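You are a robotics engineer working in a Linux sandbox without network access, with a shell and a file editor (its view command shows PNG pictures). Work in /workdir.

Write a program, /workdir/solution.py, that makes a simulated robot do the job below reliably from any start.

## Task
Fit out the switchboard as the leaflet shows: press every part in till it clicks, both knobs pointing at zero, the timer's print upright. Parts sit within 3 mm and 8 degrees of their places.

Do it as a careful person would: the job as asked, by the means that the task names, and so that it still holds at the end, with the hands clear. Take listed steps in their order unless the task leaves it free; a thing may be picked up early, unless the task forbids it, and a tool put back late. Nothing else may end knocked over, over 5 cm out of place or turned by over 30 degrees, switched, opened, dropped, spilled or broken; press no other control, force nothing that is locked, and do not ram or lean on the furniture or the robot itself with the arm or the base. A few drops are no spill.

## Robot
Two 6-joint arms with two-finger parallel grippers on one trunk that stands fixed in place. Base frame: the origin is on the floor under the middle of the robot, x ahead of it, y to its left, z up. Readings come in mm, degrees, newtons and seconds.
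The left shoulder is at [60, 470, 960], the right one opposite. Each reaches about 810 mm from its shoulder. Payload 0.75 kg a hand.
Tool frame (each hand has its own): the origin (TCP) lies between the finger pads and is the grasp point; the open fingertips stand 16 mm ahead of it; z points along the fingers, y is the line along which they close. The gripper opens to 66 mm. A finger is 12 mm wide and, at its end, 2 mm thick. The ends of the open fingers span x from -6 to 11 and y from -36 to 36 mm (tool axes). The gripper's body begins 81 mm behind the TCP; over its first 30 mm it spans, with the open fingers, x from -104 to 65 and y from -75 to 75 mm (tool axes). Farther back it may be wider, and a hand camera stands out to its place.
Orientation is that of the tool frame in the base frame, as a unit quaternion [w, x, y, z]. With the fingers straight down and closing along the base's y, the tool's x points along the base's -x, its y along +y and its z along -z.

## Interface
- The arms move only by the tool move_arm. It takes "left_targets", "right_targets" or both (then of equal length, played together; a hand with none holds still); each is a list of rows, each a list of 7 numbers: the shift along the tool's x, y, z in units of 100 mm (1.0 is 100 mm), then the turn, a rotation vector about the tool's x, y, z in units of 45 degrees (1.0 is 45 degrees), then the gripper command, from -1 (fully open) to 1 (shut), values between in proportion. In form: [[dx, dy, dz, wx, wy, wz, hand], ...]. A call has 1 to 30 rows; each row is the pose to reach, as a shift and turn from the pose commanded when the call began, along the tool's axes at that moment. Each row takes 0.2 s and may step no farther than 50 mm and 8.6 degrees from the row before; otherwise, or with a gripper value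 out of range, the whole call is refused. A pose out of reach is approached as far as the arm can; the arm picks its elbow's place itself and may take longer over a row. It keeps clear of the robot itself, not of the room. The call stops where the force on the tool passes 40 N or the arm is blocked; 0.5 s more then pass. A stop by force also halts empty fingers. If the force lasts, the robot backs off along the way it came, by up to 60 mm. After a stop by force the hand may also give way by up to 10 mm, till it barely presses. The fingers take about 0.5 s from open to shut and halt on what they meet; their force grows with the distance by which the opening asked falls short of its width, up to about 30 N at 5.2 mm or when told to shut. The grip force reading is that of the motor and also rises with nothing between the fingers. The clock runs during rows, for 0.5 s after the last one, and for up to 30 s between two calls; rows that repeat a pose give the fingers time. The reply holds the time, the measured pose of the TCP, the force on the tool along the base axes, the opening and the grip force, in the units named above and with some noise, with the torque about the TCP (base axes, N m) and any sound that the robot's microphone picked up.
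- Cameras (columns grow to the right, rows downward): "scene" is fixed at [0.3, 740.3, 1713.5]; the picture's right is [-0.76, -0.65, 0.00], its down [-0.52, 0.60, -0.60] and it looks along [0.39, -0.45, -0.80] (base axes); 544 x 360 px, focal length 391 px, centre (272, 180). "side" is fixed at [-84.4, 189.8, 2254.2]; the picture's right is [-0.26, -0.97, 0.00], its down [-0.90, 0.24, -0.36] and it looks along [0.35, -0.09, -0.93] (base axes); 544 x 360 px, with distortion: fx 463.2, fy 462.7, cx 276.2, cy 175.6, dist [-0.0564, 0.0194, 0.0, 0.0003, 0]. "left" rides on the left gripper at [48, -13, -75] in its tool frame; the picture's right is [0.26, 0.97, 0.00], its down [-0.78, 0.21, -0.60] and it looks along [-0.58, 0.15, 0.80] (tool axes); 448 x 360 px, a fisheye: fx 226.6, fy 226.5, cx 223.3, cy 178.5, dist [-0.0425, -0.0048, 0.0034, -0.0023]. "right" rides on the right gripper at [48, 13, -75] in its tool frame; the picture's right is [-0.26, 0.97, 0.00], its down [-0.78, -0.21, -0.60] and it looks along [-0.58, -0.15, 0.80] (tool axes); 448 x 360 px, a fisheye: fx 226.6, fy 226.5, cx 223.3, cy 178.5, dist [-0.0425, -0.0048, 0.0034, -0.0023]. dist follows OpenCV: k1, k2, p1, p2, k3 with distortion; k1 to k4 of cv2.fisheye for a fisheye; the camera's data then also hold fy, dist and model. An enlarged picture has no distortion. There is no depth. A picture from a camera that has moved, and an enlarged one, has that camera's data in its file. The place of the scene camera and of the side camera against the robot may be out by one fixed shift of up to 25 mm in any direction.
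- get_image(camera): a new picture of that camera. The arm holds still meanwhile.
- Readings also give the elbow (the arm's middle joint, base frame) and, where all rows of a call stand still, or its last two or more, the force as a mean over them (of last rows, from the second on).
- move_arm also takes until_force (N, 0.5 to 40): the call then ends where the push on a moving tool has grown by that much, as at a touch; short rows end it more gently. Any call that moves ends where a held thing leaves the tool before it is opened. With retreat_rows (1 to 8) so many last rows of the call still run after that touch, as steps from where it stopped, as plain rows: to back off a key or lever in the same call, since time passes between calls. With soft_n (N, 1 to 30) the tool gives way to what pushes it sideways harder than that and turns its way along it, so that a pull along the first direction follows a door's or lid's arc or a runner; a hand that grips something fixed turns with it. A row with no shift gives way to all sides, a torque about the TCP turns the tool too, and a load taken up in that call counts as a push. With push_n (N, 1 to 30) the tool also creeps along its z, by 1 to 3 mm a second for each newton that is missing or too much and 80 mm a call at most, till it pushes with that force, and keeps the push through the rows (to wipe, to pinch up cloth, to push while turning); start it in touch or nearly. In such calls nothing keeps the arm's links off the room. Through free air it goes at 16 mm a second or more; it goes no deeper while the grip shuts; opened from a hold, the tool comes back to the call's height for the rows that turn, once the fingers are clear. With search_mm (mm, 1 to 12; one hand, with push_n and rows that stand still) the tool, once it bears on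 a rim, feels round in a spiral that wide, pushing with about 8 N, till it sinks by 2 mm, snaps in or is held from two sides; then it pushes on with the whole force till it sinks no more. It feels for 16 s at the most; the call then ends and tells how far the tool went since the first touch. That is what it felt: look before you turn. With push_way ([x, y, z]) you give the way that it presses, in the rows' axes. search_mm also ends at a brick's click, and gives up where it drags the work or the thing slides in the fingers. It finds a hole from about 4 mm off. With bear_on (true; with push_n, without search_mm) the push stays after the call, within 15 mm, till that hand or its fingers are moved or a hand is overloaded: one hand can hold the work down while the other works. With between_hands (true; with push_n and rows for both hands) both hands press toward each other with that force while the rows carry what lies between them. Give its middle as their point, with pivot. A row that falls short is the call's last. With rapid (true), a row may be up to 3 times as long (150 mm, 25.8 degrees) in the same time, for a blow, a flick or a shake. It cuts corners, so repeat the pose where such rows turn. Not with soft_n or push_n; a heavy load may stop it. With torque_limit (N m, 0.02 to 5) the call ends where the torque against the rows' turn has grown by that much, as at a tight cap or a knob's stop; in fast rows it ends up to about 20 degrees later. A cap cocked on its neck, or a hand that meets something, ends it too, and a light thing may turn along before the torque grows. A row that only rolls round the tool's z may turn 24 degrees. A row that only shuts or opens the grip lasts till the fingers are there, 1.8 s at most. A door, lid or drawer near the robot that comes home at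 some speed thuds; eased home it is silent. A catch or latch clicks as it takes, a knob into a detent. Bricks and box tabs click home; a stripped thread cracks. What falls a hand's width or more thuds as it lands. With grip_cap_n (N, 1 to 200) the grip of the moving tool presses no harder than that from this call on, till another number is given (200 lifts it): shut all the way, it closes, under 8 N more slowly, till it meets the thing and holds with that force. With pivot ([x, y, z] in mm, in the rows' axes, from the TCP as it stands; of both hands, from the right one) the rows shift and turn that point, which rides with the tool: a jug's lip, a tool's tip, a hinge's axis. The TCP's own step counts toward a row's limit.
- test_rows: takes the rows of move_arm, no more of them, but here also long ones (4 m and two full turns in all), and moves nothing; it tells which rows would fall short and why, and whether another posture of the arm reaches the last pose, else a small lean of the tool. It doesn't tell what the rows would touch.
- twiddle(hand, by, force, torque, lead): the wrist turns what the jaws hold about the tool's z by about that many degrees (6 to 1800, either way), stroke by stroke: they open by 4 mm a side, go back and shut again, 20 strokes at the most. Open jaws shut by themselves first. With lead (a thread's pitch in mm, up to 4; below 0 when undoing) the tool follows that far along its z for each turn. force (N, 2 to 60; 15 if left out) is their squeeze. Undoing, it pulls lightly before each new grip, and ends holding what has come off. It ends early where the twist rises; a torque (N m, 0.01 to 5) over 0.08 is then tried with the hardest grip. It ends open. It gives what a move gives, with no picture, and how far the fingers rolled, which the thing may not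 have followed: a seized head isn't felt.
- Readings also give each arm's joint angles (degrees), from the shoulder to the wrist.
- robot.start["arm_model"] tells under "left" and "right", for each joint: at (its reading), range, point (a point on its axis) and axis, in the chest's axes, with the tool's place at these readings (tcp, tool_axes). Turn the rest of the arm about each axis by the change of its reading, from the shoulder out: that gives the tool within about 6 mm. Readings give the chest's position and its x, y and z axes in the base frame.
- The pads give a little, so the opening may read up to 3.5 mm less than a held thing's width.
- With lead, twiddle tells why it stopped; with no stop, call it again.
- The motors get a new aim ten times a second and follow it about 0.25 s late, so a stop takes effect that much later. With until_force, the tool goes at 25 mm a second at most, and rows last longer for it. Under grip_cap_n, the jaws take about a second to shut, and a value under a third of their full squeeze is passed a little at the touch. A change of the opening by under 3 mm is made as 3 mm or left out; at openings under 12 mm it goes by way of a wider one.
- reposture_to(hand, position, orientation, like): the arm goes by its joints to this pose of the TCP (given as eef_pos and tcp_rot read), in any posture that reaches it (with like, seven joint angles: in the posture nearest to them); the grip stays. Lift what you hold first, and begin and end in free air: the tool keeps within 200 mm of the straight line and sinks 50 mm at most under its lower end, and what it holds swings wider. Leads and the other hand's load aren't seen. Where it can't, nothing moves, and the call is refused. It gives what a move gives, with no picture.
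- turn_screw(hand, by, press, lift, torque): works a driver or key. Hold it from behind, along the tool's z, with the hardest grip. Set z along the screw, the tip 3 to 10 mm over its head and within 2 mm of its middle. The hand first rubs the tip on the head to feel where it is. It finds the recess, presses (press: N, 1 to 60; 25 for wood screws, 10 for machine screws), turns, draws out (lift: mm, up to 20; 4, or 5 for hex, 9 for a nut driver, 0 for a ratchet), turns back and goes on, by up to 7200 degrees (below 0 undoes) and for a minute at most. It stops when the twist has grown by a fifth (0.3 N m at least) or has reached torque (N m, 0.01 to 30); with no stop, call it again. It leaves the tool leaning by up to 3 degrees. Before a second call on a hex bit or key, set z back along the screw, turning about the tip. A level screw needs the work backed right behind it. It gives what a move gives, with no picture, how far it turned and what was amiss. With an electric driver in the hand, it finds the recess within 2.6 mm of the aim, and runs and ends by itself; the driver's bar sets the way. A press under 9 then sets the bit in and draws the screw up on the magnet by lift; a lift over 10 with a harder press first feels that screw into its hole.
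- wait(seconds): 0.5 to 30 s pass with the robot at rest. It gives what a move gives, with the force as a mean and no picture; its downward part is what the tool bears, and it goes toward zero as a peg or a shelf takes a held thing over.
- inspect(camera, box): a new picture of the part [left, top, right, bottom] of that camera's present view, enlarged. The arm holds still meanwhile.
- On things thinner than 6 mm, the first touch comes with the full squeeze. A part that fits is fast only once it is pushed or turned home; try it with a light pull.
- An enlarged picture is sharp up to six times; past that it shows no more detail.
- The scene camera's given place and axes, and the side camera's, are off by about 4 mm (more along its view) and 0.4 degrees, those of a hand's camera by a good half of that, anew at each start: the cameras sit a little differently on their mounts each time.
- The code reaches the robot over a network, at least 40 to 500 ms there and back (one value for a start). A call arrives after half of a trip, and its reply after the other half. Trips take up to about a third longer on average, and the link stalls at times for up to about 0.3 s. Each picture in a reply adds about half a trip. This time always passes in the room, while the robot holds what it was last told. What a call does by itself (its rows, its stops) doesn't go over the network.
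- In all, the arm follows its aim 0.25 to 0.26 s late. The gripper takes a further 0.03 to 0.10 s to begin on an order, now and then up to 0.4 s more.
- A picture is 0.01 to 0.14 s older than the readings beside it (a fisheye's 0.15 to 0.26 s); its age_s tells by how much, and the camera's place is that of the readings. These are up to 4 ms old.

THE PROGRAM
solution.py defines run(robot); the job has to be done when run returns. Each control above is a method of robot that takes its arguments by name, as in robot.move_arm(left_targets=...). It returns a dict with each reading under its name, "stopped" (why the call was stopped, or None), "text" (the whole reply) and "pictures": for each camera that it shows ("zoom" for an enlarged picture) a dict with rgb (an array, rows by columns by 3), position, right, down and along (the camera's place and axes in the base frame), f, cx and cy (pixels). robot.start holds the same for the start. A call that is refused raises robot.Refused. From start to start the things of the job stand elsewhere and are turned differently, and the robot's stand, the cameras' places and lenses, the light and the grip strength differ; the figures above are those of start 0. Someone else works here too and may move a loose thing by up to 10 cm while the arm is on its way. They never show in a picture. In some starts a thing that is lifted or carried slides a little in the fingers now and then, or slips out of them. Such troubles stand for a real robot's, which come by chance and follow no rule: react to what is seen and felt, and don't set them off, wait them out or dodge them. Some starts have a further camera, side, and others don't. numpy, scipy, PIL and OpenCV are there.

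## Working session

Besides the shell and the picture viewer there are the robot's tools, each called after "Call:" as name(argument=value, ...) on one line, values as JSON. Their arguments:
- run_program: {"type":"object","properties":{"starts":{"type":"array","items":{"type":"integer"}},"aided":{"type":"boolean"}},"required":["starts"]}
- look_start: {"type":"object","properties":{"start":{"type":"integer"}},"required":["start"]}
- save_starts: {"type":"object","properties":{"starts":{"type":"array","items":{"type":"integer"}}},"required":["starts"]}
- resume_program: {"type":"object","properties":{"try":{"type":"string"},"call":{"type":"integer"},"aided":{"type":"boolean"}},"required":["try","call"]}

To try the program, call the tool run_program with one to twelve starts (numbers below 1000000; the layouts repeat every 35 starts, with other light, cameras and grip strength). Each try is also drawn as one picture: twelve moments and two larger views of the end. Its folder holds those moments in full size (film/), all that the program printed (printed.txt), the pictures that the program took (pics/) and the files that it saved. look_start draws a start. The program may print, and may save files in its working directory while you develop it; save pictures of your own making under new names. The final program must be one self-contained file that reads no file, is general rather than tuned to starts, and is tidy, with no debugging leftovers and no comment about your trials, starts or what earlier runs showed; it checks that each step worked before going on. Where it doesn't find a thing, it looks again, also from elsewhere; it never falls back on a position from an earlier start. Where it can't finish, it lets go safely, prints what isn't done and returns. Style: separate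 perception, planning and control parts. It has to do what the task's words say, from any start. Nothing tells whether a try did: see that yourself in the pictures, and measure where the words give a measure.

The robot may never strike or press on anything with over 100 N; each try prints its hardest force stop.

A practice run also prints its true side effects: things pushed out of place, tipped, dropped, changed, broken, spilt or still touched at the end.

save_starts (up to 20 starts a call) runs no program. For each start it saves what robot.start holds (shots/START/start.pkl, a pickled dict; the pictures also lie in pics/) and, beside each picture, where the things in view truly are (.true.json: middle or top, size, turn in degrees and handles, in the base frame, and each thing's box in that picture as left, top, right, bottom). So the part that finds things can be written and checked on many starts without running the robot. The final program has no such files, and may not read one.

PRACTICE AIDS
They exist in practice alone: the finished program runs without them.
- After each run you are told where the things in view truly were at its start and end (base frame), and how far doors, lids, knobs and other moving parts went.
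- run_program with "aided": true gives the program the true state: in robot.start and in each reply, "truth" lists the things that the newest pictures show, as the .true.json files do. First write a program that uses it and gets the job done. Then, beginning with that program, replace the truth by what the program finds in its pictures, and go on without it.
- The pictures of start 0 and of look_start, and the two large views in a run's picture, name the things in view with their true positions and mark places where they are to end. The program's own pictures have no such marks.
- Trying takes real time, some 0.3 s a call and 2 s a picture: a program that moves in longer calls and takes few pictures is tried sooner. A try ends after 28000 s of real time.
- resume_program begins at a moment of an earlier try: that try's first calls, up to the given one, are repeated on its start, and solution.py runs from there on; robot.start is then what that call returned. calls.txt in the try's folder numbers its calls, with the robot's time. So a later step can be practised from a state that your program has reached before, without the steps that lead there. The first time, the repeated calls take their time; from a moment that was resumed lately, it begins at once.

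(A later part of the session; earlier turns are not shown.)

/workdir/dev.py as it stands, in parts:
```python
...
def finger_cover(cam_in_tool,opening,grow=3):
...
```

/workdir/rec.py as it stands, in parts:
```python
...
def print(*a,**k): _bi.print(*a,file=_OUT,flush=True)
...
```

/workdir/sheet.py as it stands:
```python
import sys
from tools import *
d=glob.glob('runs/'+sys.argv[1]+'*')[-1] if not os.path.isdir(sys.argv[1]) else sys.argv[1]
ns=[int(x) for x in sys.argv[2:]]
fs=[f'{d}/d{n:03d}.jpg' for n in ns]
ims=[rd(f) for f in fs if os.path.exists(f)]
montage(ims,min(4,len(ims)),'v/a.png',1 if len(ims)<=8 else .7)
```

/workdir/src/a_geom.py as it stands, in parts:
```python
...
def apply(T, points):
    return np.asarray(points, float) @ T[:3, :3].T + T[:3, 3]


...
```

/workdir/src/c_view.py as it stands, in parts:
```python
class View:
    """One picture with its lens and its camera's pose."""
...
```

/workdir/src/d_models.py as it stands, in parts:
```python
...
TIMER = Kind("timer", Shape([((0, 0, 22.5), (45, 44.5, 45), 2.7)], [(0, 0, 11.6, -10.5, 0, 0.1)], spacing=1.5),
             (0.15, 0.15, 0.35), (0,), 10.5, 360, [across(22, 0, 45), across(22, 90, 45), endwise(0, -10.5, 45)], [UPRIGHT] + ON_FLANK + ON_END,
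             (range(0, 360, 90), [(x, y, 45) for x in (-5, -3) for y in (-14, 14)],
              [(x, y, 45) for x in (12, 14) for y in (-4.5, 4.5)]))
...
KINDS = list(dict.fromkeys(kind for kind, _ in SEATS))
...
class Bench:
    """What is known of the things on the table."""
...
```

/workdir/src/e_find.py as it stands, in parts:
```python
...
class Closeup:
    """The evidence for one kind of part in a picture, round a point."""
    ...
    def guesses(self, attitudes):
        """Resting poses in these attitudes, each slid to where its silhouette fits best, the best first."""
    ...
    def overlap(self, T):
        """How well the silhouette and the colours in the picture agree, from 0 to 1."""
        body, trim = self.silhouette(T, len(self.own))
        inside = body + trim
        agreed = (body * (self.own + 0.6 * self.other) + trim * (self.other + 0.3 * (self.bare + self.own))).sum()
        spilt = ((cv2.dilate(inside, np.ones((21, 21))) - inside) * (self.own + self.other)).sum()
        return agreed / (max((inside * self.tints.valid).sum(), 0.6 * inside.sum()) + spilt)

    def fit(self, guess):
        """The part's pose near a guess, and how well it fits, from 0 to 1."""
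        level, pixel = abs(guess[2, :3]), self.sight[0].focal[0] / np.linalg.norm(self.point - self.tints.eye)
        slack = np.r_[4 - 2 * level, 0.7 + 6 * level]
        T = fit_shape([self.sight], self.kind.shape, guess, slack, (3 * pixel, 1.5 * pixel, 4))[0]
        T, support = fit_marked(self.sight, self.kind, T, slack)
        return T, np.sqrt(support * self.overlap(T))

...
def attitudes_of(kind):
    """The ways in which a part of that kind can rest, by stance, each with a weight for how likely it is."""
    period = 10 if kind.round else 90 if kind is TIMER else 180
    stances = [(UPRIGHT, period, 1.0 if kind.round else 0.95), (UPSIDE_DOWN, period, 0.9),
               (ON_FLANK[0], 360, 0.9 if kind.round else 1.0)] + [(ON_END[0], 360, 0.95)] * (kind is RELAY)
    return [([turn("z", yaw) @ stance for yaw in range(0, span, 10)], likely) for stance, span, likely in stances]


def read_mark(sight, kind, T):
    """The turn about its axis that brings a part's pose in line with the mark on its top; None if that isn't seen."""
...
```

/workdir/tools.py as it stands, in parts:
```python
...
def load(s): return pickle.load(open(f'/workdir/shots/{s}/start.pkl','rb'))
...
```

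View /workdir/v/a.png

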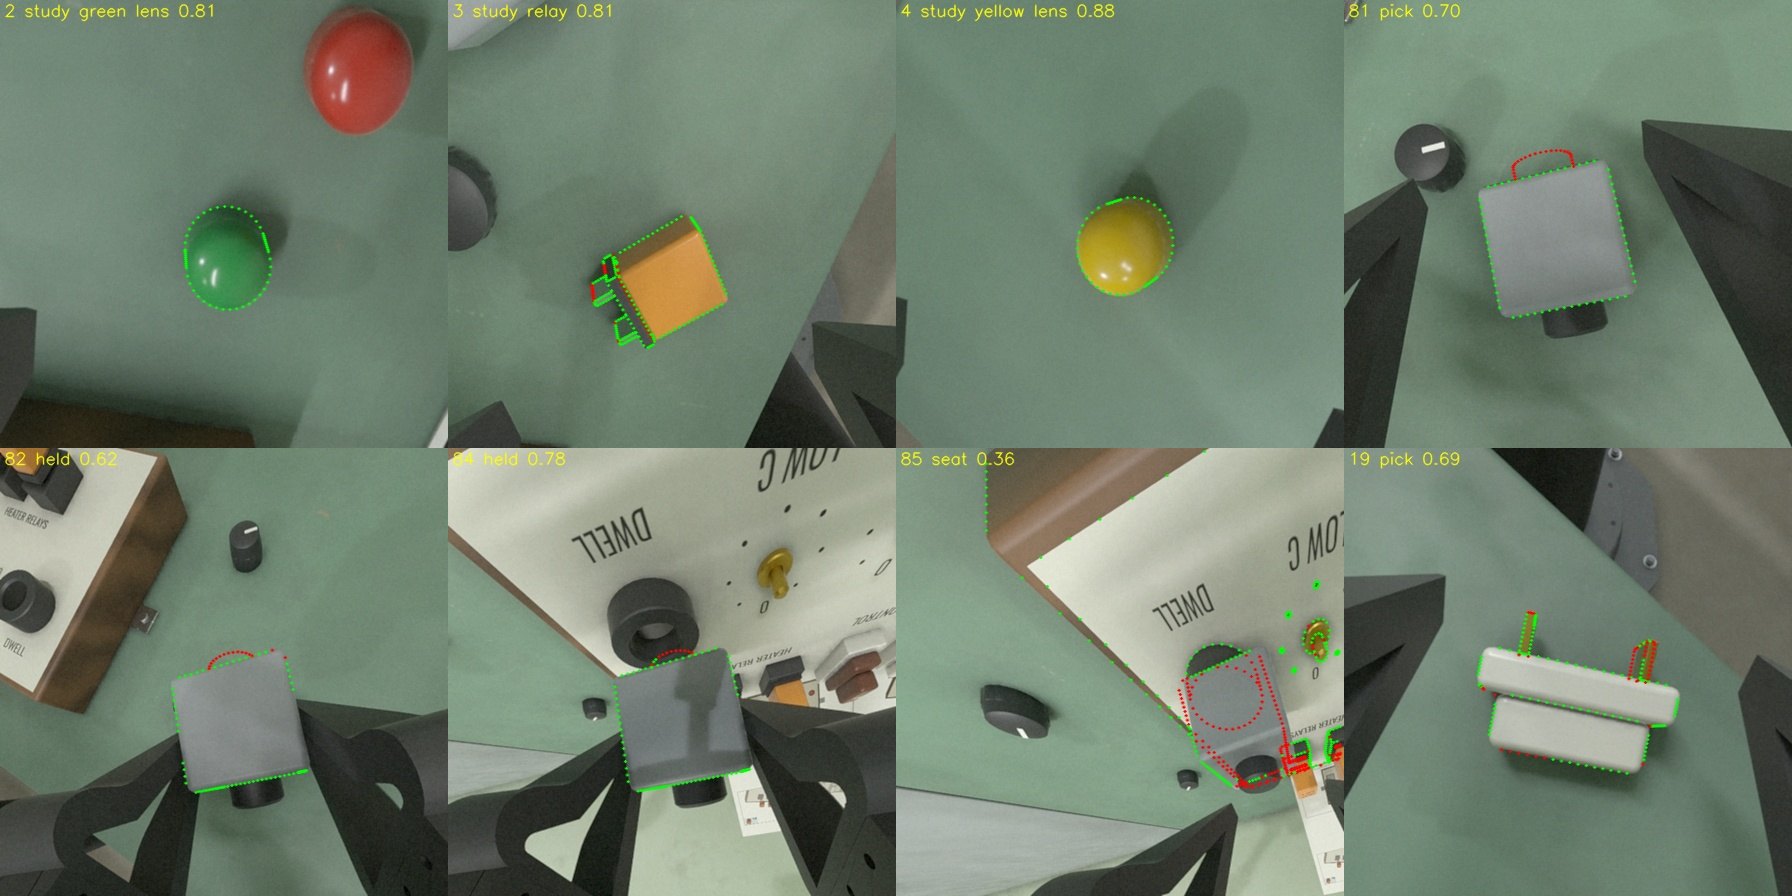

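```bash
cd /workdir && python3 sheet.py 020_start38 5 6 7 93; cat > dd.py <<'EOF'
from dev import *
class FC:
    def __init__(s,B): s.B=B
    def board(s): return s.B
def dset(name): return pickle.load(open(glob.glob('runs/'+name+'*')[-1]+'/D.pkl','rb'))
def sight_of(d): return View(d['pic']),d['cam'],finger_cover(d['mount'],d['opening'])
def bench_of(d):
    b=Bench(FC(d['B'])); b.leaflet=d['L']; return b
def kind_in(n): return [k for k in KINDS if k.name in n.replace('lamp ','')][0]
EOF
cat > t32.py <<'EOF'
from dd import *
D=dset('020_start38')
for n in (5,6,7,81):
    d=D[n-1]; c=Closeup(sight_of(d),bench_of(d),TIMER,apply(d['T'][0],TIMER.middle))
    for at,l in attitudes_of(TIMER):
        for g in c.guesses(at)[:5]:
            T,q=c.fit(g); print(n,'z',T[:3,2],'q %.2f ov %.2f'%(q,c.overlap(T)),read_mark(c.sight,TIMER,T))
EOF
python3 t32.py | awk '{k=$1$3$4$5$6} !s[k]++' | head -50
```

```text
5 z [-0.   -0.01  1.  ] q 0.47 ov 0.65 None
5 z [0.01 0.   1.  ] q 0.28 ov 0.64 None
5 z [0.   0.01 1.  ] q 0.46 ov 0.66 None
5 z [-0.01  0.    1.  ] q 0.31 ov 0.63 None
5 z [-0.    0.01 -1.  ] q 0.38 ov 0.58 None
5 z [ 0.    0.01 -1.  ] q 0.38 ov 0.59 None
5 z [-0.02 -0.01 -1.  ] q 0.29 ov 0.54 None
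5 z [-0.65  0.76 -0.  ] q 0.58 ov 0.70 None
5 z [-0.5   0.86 -0.  ] q 0.36 ov 0.69 None
5 z [ 0.64 -0.77 -0.02] q 0.65 ov 0.69 None
5 z [-0.65  0.76 -0.01] q 0.58 ov 0.70 None
5 z [0.76 0.65 0.01] q 0.72 ov 0.73 None
6 z [-0. -0.  1.] q 0.30 ov 0.38 None
6 z [-0.   -0.01  1.  ] q 0.23 ov 0.37 None
6 z [-0.    0.01  1.  ] q 0.29 ov 0.39 None
6 z [-0.  0.  1.] q 0.39 ov 0.49 None
6 z [ 0.    0.01 -1.  ] q 0.23 ov 0.45 None
6 z [ 0.  0. -1.] q 0.23 ov 0.45 None
6 z [-0. -0. -1.] q 0.19 ov 0.42 None
6 z [ 0.   -0.01 -1.  ] q 0.25 ov 0.46 None
6 z [-0.  0. -1.] q 0.21 ov 0.48 None
6 z [-0.9  -0.44  0.  ] q 0.36 ov 0.59 None
6 z [-0.97 -0.26 -0.  ] q 0.34 ov 0.58 None
6 z [-0.84 -0.55 -0.02] q 0.43 ov 0.57 None
6 z [-1.   -0.03 -0.  ] q 0.29 ov 0.58 None
6 z [-0.79 -0.61 -0.02] q 0.50 ov 0.58 None
7 z [-0.01 -0.    1.  ] q 0.40 ov 0.61 None
7 z [-0.  0.  1.] q 0.39 ov 0.63 None
7 z [0. 0. 1.] q 0.30 ov 0.64 0
7 z [-0. -0.  1.] q 0.33 ov 0.65 None
7 z [-0. -0. -1.] q 0.36 ov 0.56 None
7 z [-0.  0. -1.] q 0.29 ov 0.57 None
7 z [-0.01 -0.   -1.  ] q 0.29 ov 0.54 None
7 z [-0.   -0.01 -1.  ] q 0.27 ov 0.56 None
7 z [-0.52  0.86  0.  ] q 0.41 ov 0.68 None
7 z [-0.64  0.77 -0.  ] q 0.56 ov 0.70 None
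7 z [-0.72  0.7  -0.  ] q 0.45 ov 0.69 None
7 z [-0.77 -0.64 -0.01] q 0.66 ov 0.69 270
7 z [-0.85 -0.52  0.  ] q 0.41 ov 0.68 0
81 z [0. 0. 1.] q 0.57 ov 0.73 None
81 z [-0.  0.  1.] q 0.37 ov 0.76 None
81 z [-0. -0.  1.] q 0.36 ov 0.75 None
81 z [ 0. -0.  1.] q 0.33 ov 0.73 None
81 z [-0.01  0.   -1.  ] q 0.56 ov 0.70 None
81 z [-0. -0. -1.] q 0.25 ov 0.61 None
81 z [ 0.76  0.65 -0.01] q 0.87 ov 0.90 None
81 z [-0.76 -0.65  0.  ] q 0.75 ov 0.84 None
81 z [-0.65  0.76 -0.01] q 0.71 ov 0.82 None
81 z [ 0.65 -0.76 -0.01] q 0.74 ov 0.83 None
```

View /workdir/v/a.png

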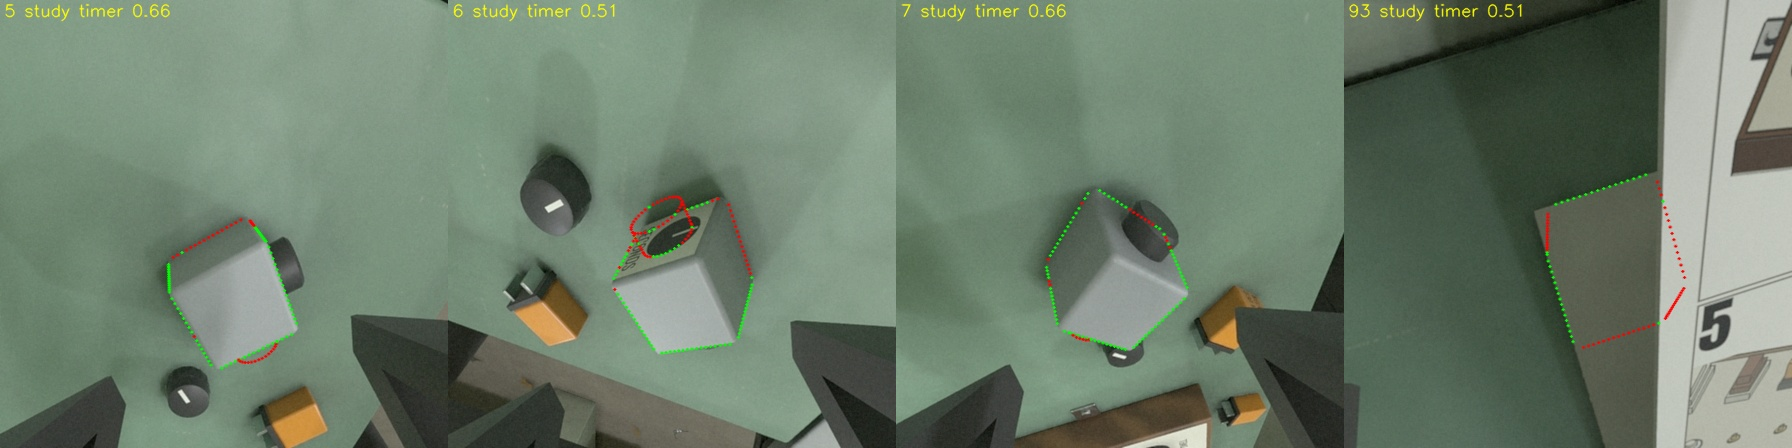

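```bash
cd /workdir && sed -n 47,62p runs/020_start39/out.txt | cut -c1-110; echo ...; sed -n 128,160p runs/020_start39/out.txt | cut -c1-110; echo ...; sed -n 236,280p runs/020_start39/out.txt | cut -c1-110
```

```text
    over [-0.   0.7  2.5]
    rub [ 3.1 -0.1  1.1] [-5.4  3.9  4.9]
    rub [2.9 0.2 1.1] [-0.7  0.4  6.4]
    rub [2.6 0.7 1.2] [ 5.6 -2.7  6.5]
    rub [1.6 1.2 0.3] [ 4.4 -1.8  5.5]
    rub [1.5 1.2 0.3] [0.6 1.1 7. ]
    rub [1.2 1.1 0.3] [0.5 2.  6.2]
[25 c150]    held 57.0 0.77 [-0.3 -0.3 -0.1 -0.   0.1  0.1]
    board 0.63 [ 0.1 -0.1  0.3 -0.1 -0.1  0. ]
    over [-0.8  0.1  1.1]
    rub [-0.5  0.3  0.4] [-2.3  2.6  6.5]
    rub [-0.5  0.3  0.3] [-5.4  2.5  7. ]
    rub [-0.5  0.3  0.3] [-4.2  2.8  7.8]
    rub [-0.2  0.1  0.3] [-4.7  2.7  8.3]
    rub [ 0.1 -0.2  0.2] [-6.   3.1  9. ]
    rub [ 0.3 -0.4  0.1] [-6.4  4.4  8.2]
...
    rub [ 0.6 -0.3 -0. ] [ 1.3 -2.3  6.3]
    rub [ 0.3 -0.1 -0.1] [-2.1  0.4  7.3]
    rub [ 0.2 -0.1 -0.1] [-0.5  0.3  7.3]
    rub [ 0.3 -0.3 -0.1] [-0.1 -1.1  6.9]
[40 c278]    held 42.9 0.71 [ 0.4 -1.5  0.9 -7.1  2.9 -1.2]
    board 0.66 [ 0.3 -0.3 -0.1  0.  -0.   0. ]
    over [0.5 0.4 3.3]
    rub [-0.7  0.2 -3. ] [-6.1  4.   4.5]
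    push 5 [-0.8  0.2  6.4] [ 4.9 -2.5  5.3]
    push 10 [-0.5  0.4  4.3] [-5.1  2.2 11.6]
    push 15 [-0.5  0.3  1.4] [-5.3  3.5 17.1]
    push 19 [-0.4  0.1  1.3] [-5.1  4.1 23.7]
    push 23 [-0.4  0.1  1.3] [-2.8  3.6 26.7]
    push 27 [-0.4  0.1  1.2] [-5.1  4.5 29.8]
    push 30 [-0.3  0.1  1.1] [-1.2  3.2 33.8]
    push 33 [-0.4  0.2  1.1] [-9.7  5.1 34.8]
    board 0.65 [ 0.   0.1  0.7  0.1 -0.1  0.1]
[41 c295]    seat 0.90 [ 0.3 -0.4  1.1  1.2 -0.3  0.2]
  press left [ 0.3 -0.2 -0.9]
    board 0.63 [-0.1  0.4  0.7  0.1 -0.1 -0. ]
[42 c298]    seat 0.79 [-0.2 -0.6  2.1  0.7  1.7  0.3]
    push 5 [-0.8 -0.1 -0.2] [-3.   1.6  5.1]
    push 10 [-0.8  0.1 -0.7] [ 0.8  0.1 12.5]
      heard snap
    push 15 [-0.6  0.5 -2.1] [-1.4  2.1 16.4]
    board 0.75 [-0.2  0.5  0.8  0.1 -0.1  0. ]
[43 c311]    seat 0.81 [-0.1 -0.7  0.   2.   0.2  0.1]
== relay right stops 0 twist 0 cost 4.2 width 29 z [-0.   0.8 -0.6] t=548
[44 c315]    see 0.84 [-0.7 -0.3  1.2] 1.0 err [-0.2  1.6  1.9] tilt 90/91
    at pick [-0.3 -0.3  0.4]
[45 c323]    held 27.7 0.80 [ 0.2 -0.7 -1.8 -1.2  0.3 -0.2]
[46 c325]    held 27.7 0.79 [-0.3  0.1 -0.   0.8  0.2  0.7]
[47 c327]    held 27.7 0.75 [-0.2  0.3 -0.5  0.1 -0.2 -0.1]
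...
== yellow lens left stops 0 twist 0 cost 0.4 width 23 z [ 0.2 -0.1 -1. ] t=772
[67 c453]    see 0.89 [0.4 0.6 0.9] 0.5 err [-1.1  4.8  0.5] tilt 0/0
    at pick [ 0.7 -1.1 -0.2]
[68 c463]    held 22.0 0.84 [ 0.   0.9  1.  -0.4  0.4 -0. ]
[69 c465]    held 22.0 0.90 [-0.2 -0.8 -0.3  0.3  0.9  0. ]
[70 c467]    held 22.0 0.83 [-0.2 -0.9  0.3 -0.3 -0.4 -0. ]
    board 0.40 [ 0.4 -0.6  0.8  0.1  0.2 -0.2]
    over [ 0.2 -0.1  3. ]
    rub [2.3 0.7 0.2] [-2.7  2.5  3.4]
    rub [ 2.   1.1 -2.3] [ 4.  -2.9  7.1]
    push 5 [2.  1.  9.6] [-1.5  3.1  8.8]
    push 10 [2.  1.5 8.7] [ 1.4  0.7 11.1]
    push 15 [1.9 2.4 3.7] [-0.6  1.6 11.9]
    push 19 [1.7 1.6 2.8] [ 4.5 -1.2 22.1]
    push 23 [1.9 1.8 2.3] [-0.4  2.3 22.8]
    push 27 [ 1.7  1.8 -0.2] [ 0.3  0.6 22.9]
    push 30 [ 2.1  1.7 -1.3] [-5.2  4.  30.4]
    push 33 [ 2.2  1.6 -1.4] [ 2.3  1.1 40.5]
    board 0.52 [ 0.6 -0.   0.8  0.1 -0.2  0. ]
[71 c487]    seat 0.65 [-3.5  1.   1.2 -1.1 -2.6 -0. ]
  press left [ 0.  0. -1.]
      travel miss [-0.3 -6.  -0.5 -0.1 -0.3  0.2]
    board 0.48 [-0.6  0.2  0.5 -0.  -0.3  0. ]
[72 c490]    seat 0.75 [ 2.4  0.   2.8 -1.2  0.4 -0. ]
    push 5 [ 5.5 -3.9 14.4] [-0.1 -0.3 -5.1]
    push 10 [ 4.6 -2.4 25.2] [-1.1  0.1 -5.8]
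    push 15 [ 3.3 -1.  31.7] [-2.  -0.3 -5. ]
    push 19 [ 1.8  0.4 32.6] [-0.3  0.5 -5.3]
    push 23 [ 1.9  0.4 33.1] [ 1.8 -2.  -3.5]
    push 27 [ 1.2  1.7 33.5] [-4.   4.2 -2.4]
    push 30 [ 1.4  1.4 33.9] [-3.2  4.8 -0.9]
    push 33 [ 1.4  1.3 34. ] [-1.7  1.6  0.1]
    push 38 [ 1.5  1.5 33.9] [-2.3  2.8  1.9]
    push 44 [-0.   2.3 29. ] [0.1 0.6 2.5]
    push 50 [-3.   5.2 17.4] [-1.6  1.2  3.2]
    board 0.52 [-0.5  0.2  1.   0.2 -0.2 -0.1]
[73 c509]    seat 0.74 [ 2.9 -0.3  3.3 -0.1  0.1 -0. ]
Not done: yellow lens
== green lens left stops 0 twist 0 cost 0.1 width 23 z [ 0.  0. -1.] t=853
      travel miss [-0.5 -4.9 -0.6  4.9 -0.2 -2.5]
[74 c511]    see 0.85 [-1.   1.  -0.3] 0.4 
    at pick [11.4  1.9 27. ]
    width 0.0 23
  TROUBLE the fingers didn't shut on the part
      travel miss [-1.  -2.4  0.5  4.9 -0.4 -2.9]
```

```bash
cd /workdir && sed -n 116,124p runs/020_start40/out.txt | cut -c1-110; echo ... 44; sed -n 44,66p runs/020_start44/out.txt | cut -c1-110; echo ...; sed -n 138,144p runs/020_start44/out.txt | cut -c1-110; sed -n 228,268p runs/020_start44/out.txt | cut -c1-110; echo ... 49; sed -n 43,58p runs/020_start49/out.txt | cut -c1-110; sed -n 179,183p runs/020_start49/out.txt | cut -c1-110
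```

```text
== relay right stops 0 twist 0 cost 2.1 width 29 z [-0.   0.8 -0.7] t=551
[42 c268]    see 0.81 [0.7 0.2 0.4] 1.0 err [ 1.7 -1.1  0.8] tilt 90/91
    at pick [-1.  -0.5 -0.9]
[43 c276]    held 28.1 0.92 [ 0.6 -0.5  0.3  0.4 -0.   0. ]
[44 c279]    held 28.1 0.39 [ 0.1  1.3  0.9 10.4 -0.5  0.2]
  TROUBLE the part isn't held as it should be
    put [ 3.  -0.6  2.6] [-6.8 -6.1 15.7]
[45 c289]  study relay right [ 365.6 -231.   762.1] 0.88 err [ 2.5 -1.   0.8] tilt 89/91 None
== relay right stops 0 twist 0 cost 2.2 width 29 z [-0.   0.8 -0.6] t=598
... 44
== porcelain fuse left stops 1 twist 0 cost 6.3 width 58 z [-0.  1. -0.] t=261
[20 c131]    see 0.75 [-0.4  0.5 -0.8] 0.1 err [ 4.4 -4.9 -0.7] tilt 89/90
    at pick [-0.4 -0.  -1. ]
  TROUBLE stopped stopped in row 5 (left hand): the held thing left the tool; the commanded pose is now the me
[21 c140]  study porcelain fuse left [490.8 215.2 752.3] 0.84 err [ 3.9 -4.8 -0.5] tilt 89/90 None
== porcelain fuse left stops 1 twist 0 cost 6.3 width 58 z [-0.  1. -0.] t=281
[22 c142]    see 0.83 [ 0.2  0.  -0.5] 0.2 err [ 4.  -4.8 -0.3] tilt 89/90
    at pick [ 5.6 -2.8  6.6]
[23 c151]    held 57.2 0.84 [-0.1 -0.2  0.1  0.3  0.1  0.5]
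    off plan 9.0 1.0
[24 c153]    held 57.2 0.80 [ 0.   2.1 -0.5 -1.2 -0.4 -0.2]
    off plan 10.8 1.9
    put [-0.   0.2 -0.3] [-3.2  0.9 11.9]
== porcelain fuse left stops 0 twist 0 cost 3.2 width 58 z [-0.   0.7 -0.8] t=312
[25 c161]    see 0.80 [-0.9 -1.6 -0.4] 0.4 err [ 5.1 -4.8 -0.3] tilt 89/90
    at pick [ 4.9 -2.6  7.1]
[26 c171]    held 57.2 0.87 [ 0.8 -0.7  0.  -1.1 -0.4  0.4]
    off plan 7.7 1.7
[27 c173]    held 57.2 0.74 [-0.4  0.1 -0.9  0.   0.3  0.2]
    off plan 8.0 1.5
[28 c175]    held 57.2 0.75 [-0.3  0.1 -0.3 -0.3  0.2  0.3]
[29 c177]    held 57.2 0.77 [ 0.3  0.1 -0.5 -0.1  0.  -0. ]
    board 0.70 [-1.2  0.  -0.   0.  -0.1  0.1]
...
== relay right stops 0 twist 0 cost 1.8 width 29 z [-0.   0.7 -0.7] t=583
[49 c318]    see 0.81 [-0.1 -0.5 -0.4] 1.1 err [ 0.8 -4.8  0.1] tilt 90/91
    at pick [-0.2  0.7  1.1]
[50 c324]    held 27.8 0.34 [ 0.1  2.2 -0.3  2.   0.2 -0.6]
  TROUBLE the part isn't held as it should be
    put [1.4 0.3 0. ] [-8.1 -3.7 12.6]
[51 c334]  study relay right [ 372.  -334.6  762. ] 0.83 err [-1.2 -5.1 -0.7] tilt 0/0 None
    rub [0.2 1.3 2.7] [-1.7  2.  -0.8]
    rub [-0.9  0.6  2. ] [-7.   8.  -0.1]
    rub [-0.5 -0.2  2.3] [-2.7  2.   0.4]
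    rub [ 1.  -0.4  4.1] [-0.8  2.2  0.8]
[76 c496]    held 21.6 0.78 [-0.1  0.3 -0.5 -1.   0.9 -0. ]
    board 0.47 [ 0.4  0.1  0.6 -0.2  0.2  0.1]
    over [ 0.8 -0.2  8.4]
    rub [ 1.1 -1.5 -2.2] [ 2.5 -3.   3.7]
    rub [2.6 0.3 0.9] [0.3 0.9 1.8]
    rub [-0.9  2.5 -2.9] [ 1.9 -0.9 -1.4]
    push 5 [-0.5  2.   9.2] [-7.   7.9  0.8]
    push 10 [-0.3  1.2  7.8] [ 2.5 -2.7  4. ]
    push 15 [-0.1  1.   7.4] [-7.6  5.8  9.3]
    push 19 [-0.2  0.6  1.5] [0.9 0.  8.8]
      heard snap
    push 23 [-0.2  0.4 -0.3] [ 0.3 -0.7 15.5]
      heard pop
    board 0.48 [-0.1 -0.2  0.5  0.2  0.6  0.1]
[77 c514]    seat 0.90 [-0.3 -0.1  1.  -0.5  0.4  0. ]
== green lens left stops 0 twist 0 cost 0.4 width 23 z [ 0.1  0.1 -1. ] t=907
[78 c516]    see 0.84 [-0.3  2.  -2.8] 0.5 err [ 3.1 -3.2 -3.1] tilt 0/0
    at pick [0.2 0.8 0.5]
[79 c524]    held 21.6 0.82 [-0.4 -0.8  2.3 -0.9 -0.4  0. ]
[80 c526]    held 21.6 0.90 [ 0.3  0.4 -0.3 -1.2 -0.9 -0. ]
[81 c528]    held 21.6 0.88 [ 0.   0.  -0.4 -0.4 -0.5 -0. ]
[82 c530]    held 21.6 0.93 [-0.   0.3 -0.6  0.4  1.2 -0. ]
    board 0.46 [-0.3  0.3  0.4  0.1 -0.2  0.1]
    over [-0.1 -0.5  3.2]
    rub [ 2.2 -3.2  0.3] [ 1.3 -1.6  3.6]
    rub [ 1.5  0.3 -0. ] [ 1.8 -1.7  0.4]
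    rub [ 0.5  0.9 -2.6] [-0.4  0.4 -0.4]
    push 5 [0.9 0.7 9.5] [-10.6   9.5   0.9]
    push 10 [0.9 0.7 9.5] [-5.8  5.2  5.5]
    push 15 [0.4 0.7 9. ] [ 0.6 -1.6 11.5]
    push 19 [-0.3  0.6  2.7] [ 3.3 -4.7 10.3]
      heard snap
    push 23 [-0.1  0.4  1.9] [-11.6  10.8  20.6]
      heard pop
    board 0.44 [-0.4 -0.1  0.4  0.2 -0.1 -0. ]
[83 c547]    seat 0.86 [-0.3 -0.2  2.2  0.3 -0.4  0. ]
== knob right stops 0 twist 0 cost 0.8 width 27.5 z [ 0.1  0.2 -1. ] t=957
... 49
== porcelain fuse right stops 2 twist 0 cost 12.6 width 58 z [-0.   1.   0.3] t=278
[23 c135]    see 0.86 [-1.5 -1.7 -0.6] 0.6 err [-2.8 -1.6 -0.4] tilt 89/90
    at pick [ 0.4  0.1 -0.8]
[24 c142]    held 57.1 0.86 [ 0.3  0.1 -0.   0.   0.1 -0.3]
[25 c144]    held 57.1 0.83 [-0.3  0.1 -0.3 -0.5  0.  -0.1]
  TROUBLE stopped stopped in row 2 (right hand): the force on the tool passed its limit at 46 N (the readings 
    put [ 1.2 -1.   1.2] [-2.2  0.2  7. ]
[26 c159]  study porcelain fuse right [ 447.1 -523.3  752.3] 0.55 err [-5.3 -3.   0.7] tilt 90/101 None
[27 c161]  study porcelain fuse right [ 447.1 -523.3  752.3] 0.72 err [-4.3 -2.2 -0.9] tilt 92/101 None
== porcelain fuse right stops 1 twist 0 cost 9.6 width 58 z [-0.   0.8 -0.6] t=334
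[28 c163]    see 0.74 [-1.5 -1.4 -0.8] 1.0 err [-5.8 -3.5 -1.8] tilt 93/101
    at pick [ 3.1 -0.5  5.3]
[29 c175]    held 57.2 0.84 [-0.2 -0.2 -1.1 -6.5  0.8 -0.8]
    off plan 7.1 6.1
  TROUBLE the part lies wrongly in the fingers
    put [-1.2 -0.4 -1.9] [-5.8 -1.2  8. ]
== timer right stops 0 twist 0 cost 4.4 width 45 z [-0.   0.8 -0.7] t=789
[69 c439]    see 0.03 [ 24.2 -24.3  -0.4] 0.2 err [-4.3 44.4  0.1] tilt 90/90
  TROUBLE the part isn't where it was
[70 c442]  study timer right [ 497.5 -447.2  762.6] 0.21 err [-9.5 31.5 -0.6] tilt 90/90 None
[71 c460]  study timer right [ 533.6 -511.5  762.5] 0.53 err [  6.8 -16.5   0. ] tilt 90/90 None
```

```bash
cd /workdir && ls && wc -l src/*.py rec.py && cat mk.sh && cat src/a_geom.py src/b_shape.py
```

```text
__pycache__
bad0.pkl
bad1.pkl
boards.pkl
dd.py
dev.py
exp1.py
exp2.py
exp3.py
exp4.py
exp5.py
exp6.py
exp_lib.py
g1.pkl
kin.py
leaflets.pkl
lg.py
mk.sh
o0.txt
o1.txt
out.txt
par.sh
pics
probe_lib.py
rec.py
runs
sheet.py
shots
solution.py
src
src_bak1
start0
t1.py
t10.py
t11.py
t12.py
t13.py
t14.py
t2.py
t20.py
t21.py
t22.py
t23.py
t24.py
t25.py
t26.py
t3.py
t30.py
t31.py
t32.py
t4.out
t4.py
t5.py
t6.py
t7.py
t8.py
t9.py
tools.py
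v
   67 src/a_geom.py
  124 src/b_shape.py
  131 src/c_view.py
  182 src/d_models.py
  254 src/e_find.py
  156 src/f_kin.py
  325 src/g_plan.py
  164 src/h_arm.py
  286 src/i_skills.py
  107 src/j_job.py
   51 rec.py
 1847 total
#!/bin/bash
cd /workdir; awk 1 src/[a-z]_*.py "$@" rec.py > solution.py; python3 -m py_compile solution.py
import functools
import itertools

import cv2
import numpy as np
from scipy.spatial import ConvexHull
from scipy.spatial.transform import Rotation


# ======================================================================================
# Geometry.  Lengths are mm, angles degrees, poses 4x4 matrices.
# ======================================================================================

def unit(v):
    return v / np.maximum(np.linalg.norm(v, axis=-1, keepdims=True), 1e-9)


def pose(at=(0, 0, 0), axes=np.eye(3)):
    T = np.eye(4)
    T[:3, :3], T[:3, 3] = axes, at
    return T


def shift(x, y, z):
    return pose((x, y, z))


def turn(axis, degrees):
    """The turn about an axis, for one angle or many."""
    i, j = {"x": (1, 2), "y": (2, 0), "z": (0, 1)}[axis]
    c, s = np.cos(np.radians(degrees)), np.sin(np.radians(degrees))
    T = np.zeros(np.shape(degrees) + (4, 4)) + np.eye(4)
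    T[..., i, i], T[..., i, j], T[..., j, i], T[..., j, j] = c, -s, s, c
    return T


def inverse(T):
    return pose(-T[:3, :3].T @ T[:3, 3], T[:3, :3].T)


def apply(T, points):
    return np.asarray(points, float) @ T[:3, :3].T + T[:3, 3]


def step_pose(step):
    """The pose for a shift and a rotation vector, given as six numbers."""
    return pose(step[:3], cv2.Rodrigues(np.radians(np.asarray(step[3:], float)))[0])


def pose_step(T):
    return np.r_[T[:3, 3], Rotation.from_matrix(T[:3, :3]).as_rotvec(degrees=True)]


def gap(A, B):
    """Distance and angle between two poses."""
    step = pose_step(inverse(A) @ B)
    return np.linalg.norm(step[:3]), np.linalg.norm(step[3:])


def heading(v):
    return np.degrees(np.arctan2(v[1], v[0]))


def wrap(degrees, period=360.0):
    return (degrees + period / 2) % period - period / 2


class Shape:
    """A rigid thing made of rounded boxes, upright cylinders and dark marks on top faces.

    boxes: (middle, size, rounding); cylinders: (x, y, radius, bottom, top, rounding);
    patches: (middle, size, sign) and discs: (middle, radius, sign) are flat, and darker (sign 1)
    or lighter (sign -1) than what is round them.
    """

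    def __init__(self, boxes=(), cylinders=(), patches=(), discs=(), spacing=2.0):
        self.boxes = [(np.array(c, float), np.array(s, float) / 2, r) for c, s, r in boxes]
        self.cylinders = list(cylinders)
        self.spacing = spacing
        ridges = [e for box in self.boxes for e in self._box_ridges(*box)]
        ridges += [e for cylinder in self.cylinders for e in self._rims(*cylinder)]
        self.ridges = [np.concatenate(column) for column in zip(*ridges)]
        marks = [e for patch in patches for e in self._patch_edges(*patch)]
        marks += [self._disc_edge(*disc) for disc in discs]
        self.marks = [np.concatenate(column) for column in zip(*marks)]
        self.solids = [middle + half * list(itertools.product((-1, 1), repeat=3)) for middle, half, _ in self.boxes]
        self.solids += [np.concatenate([(x, y, z) + (radius - less) * self._round(radius) for z, less in
                                        ((bottom, 0), (top - 0.6 * r, 0), (top, 0.6 * r))])
                        for x, y, radius, bottom, top, r in self.cylinders]
        self.corners = np.concatenate(self.solids or [np.zeros((0, 3))])

    def _along(self, half):
        n = int(np.clip(np.sqrt(half * 8) / self.spacing * 2, 2, 60))
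        return ((np.arange(n) + 0.5) / n * 2 - 1)[:, None] * half

    def _round(self, radius):
        n = int(np.clip(np.sqrt(radius) * 16 / self.spacing, 8, 60))
        angle = (np.arange(n) + 0.5) / n * 2 * np.pi
        return np.c_[np.cos(angle), np.sin(angle), 0 * angle]

    def _box_ridges(self, middle, half, r):
        axes = np.eye(3)
        for k, si, sj in itertools.product(range(3), (-1, 1), (-1, 1)):
            i, j = (k + 1) % 3, (k + 2) % 3
            core = middle + si * (half[i] - r) * axes[i] + sj * (half[j] - r) * axes[j]
            core = core + self._along(half[k] - r) * axes[k]
            ones = np.ones((len(core), 1))
            yield core, ones * si * axes[i], ones * sj * axes[j], ones * r

    def _rims(self, x, y, radius, bottom, top, r):
        out = self._round(radius)
        ones = np.ones((len(out), 1))
        for z, way, rounding in ((top, 1, r), (bottom, -1, 0.0)):
            core = np.array([x, y, z - way * rounding]) + out * (radius - rounding)
            yield core, out, ones * [0, 0, way], ones * rounding

    def _patch_edges(self, middle, size, sign):
        axes = np.eye(3)
        for i, way in itertools.product(range(2), (-1, 1)):
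            at = middle + way * size[i] / 2 * axes[i] + self._along(size[1 - i] / 2) * axes[1 - i]
            yield at, np.ones((len(at), 1)) * way * sign * axes[i]

    def _disc_edge(self, middle, radius, sign):
        out = self._round(radius)
        return middle + out * radius, out * sign

    def outline(self, eye):
        """Edge points as seen from eye: (points, tangents, outward directions, kind, seen).

        Kind 0 is a silhouette, 1 a crease between two faces, 2 a mark that is lighter outward.
        """
        parts = []
        if self.ridges:
            core, a, b, r = self.ridges
            ray = eye - core
            da, db = (ray * a).sum(1, keepdims=True), (ray * b).sum(1, keepdims=True)
            crease = (da > 0) & (db > 0)
            out = unit(np.where(crease, a + b, a * np.abs(db) + b * np.abs(da)))
            grazing = np.minimum(da, db) < 0.08 * np.linalg.norm(ray, axis=1, keepdims=True)
            sharp = ~crease | ((r < 1.1) & ~grazing)
            seen = ((da > 0) | (db > 0)) & sharp
            parts.append((core + r * out, np.cross(a, b), out, crease[:, 0] * 1, seen[:, 0]))
        for x, y, radius, bottom, top, r in self.cylinders:
            z = self._along((top - r - bottom) / 2) + (top - r + bottom) / 2
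            flat = (eye - [x, y, 0]) * [1, 1, 0]
            cos = min(radius / max(np.linalg.norm(flat), 1e-6), 1.0)
            for way in (-1, 1):
                out = unit(flat) * cos + way * np.sqrt(1 - cos ** 2) * np.cross([0, 0, 1], unit(flat))
                ones = np.ones((len(z), 1))
                parts.append((np.array([x, y, 0]) + radius * out + z * [0, 0, 1], ones * [0, 0, 1],
                              ones * out, np.zeros(len(z), int),
                              np.full(len(z), cos < 1 and top - r - bottom > 4)))
        if self.marks:
            at, out = self.marks
            parts.append((at, np.cross([0, 0, 1], out), out, np.full(len(at), 2),
                          unit(eye - at)[:, 2] > 0.25))
        return [np.concatenate(column) for column in zip(*parts)]

    def hides(self, eye, points, grow=0.0):
        """Which of the points this shape covers, seen from eye."""
        ray = points - eye
        ray = np.where(np.abs(ray) < 1e-9, 1e-9, ray)
        covered = np.zeros(len(points), bool)
        for middle, half, r in self.boxes:
            half = half + grow - 0.3 * r
            a, b = (middle - half - eye) / ray, (middle + half - eye) / ray
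            near, far = np.minimum(a, b).max(1), np.maximum(a, b).min(1)
            covered |= (near < far) & (near < 1) & (far > 0)
        for x, y, radius, bottom, top, r in self.cylinders:
            flat, off = ray[:, :2], eye[:2] - [x, y]
            aa, bb = (flat ** 2).sum(1), flat @ off
            root = bb ** 2 - aa * (off @ off - (radius + grow - 0.3 * r) ** 2)
            width = np.sqrt(np.maximum(root, 0))
            a, b = (bottom - grow - eye[2]) / ray[:, 2], (top + grow - 0.3 * r - eye[2]) / ray[:, 2]
            near = np.maximum((-bb - width) / aa, np.minimum(a, b))
            far = np.minimum((-bb + width) / aa, np.maximum(a, b))
            covered |= (root > 0) & (near < far) & (near < 1) & (far > 0)
        return covered

    def distance(self, points):
        """Distance of each point from the shape, below zero inside it."""
        best = np.full(len(points), np.inf)
        offsets = [np.abs(points - middle) - half for middle, half, _ in self.boxes]
        offsets += [np.c_[np.hypot(points[:, 0] - x, points[:, 1] - y) - radius,
                          np.abs(points[:, 2] - (top + bottom) / 2) - (top - bottom) / 2]
                    for x, y, radius, bottom, top, _ in self.cylinders]
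        for d in offsets:
            best = np.minimum(best, np.linalg.norm(np.maximum(d, 0), axis=1) + np.minimum(d.max(1), 0))
        return best
```

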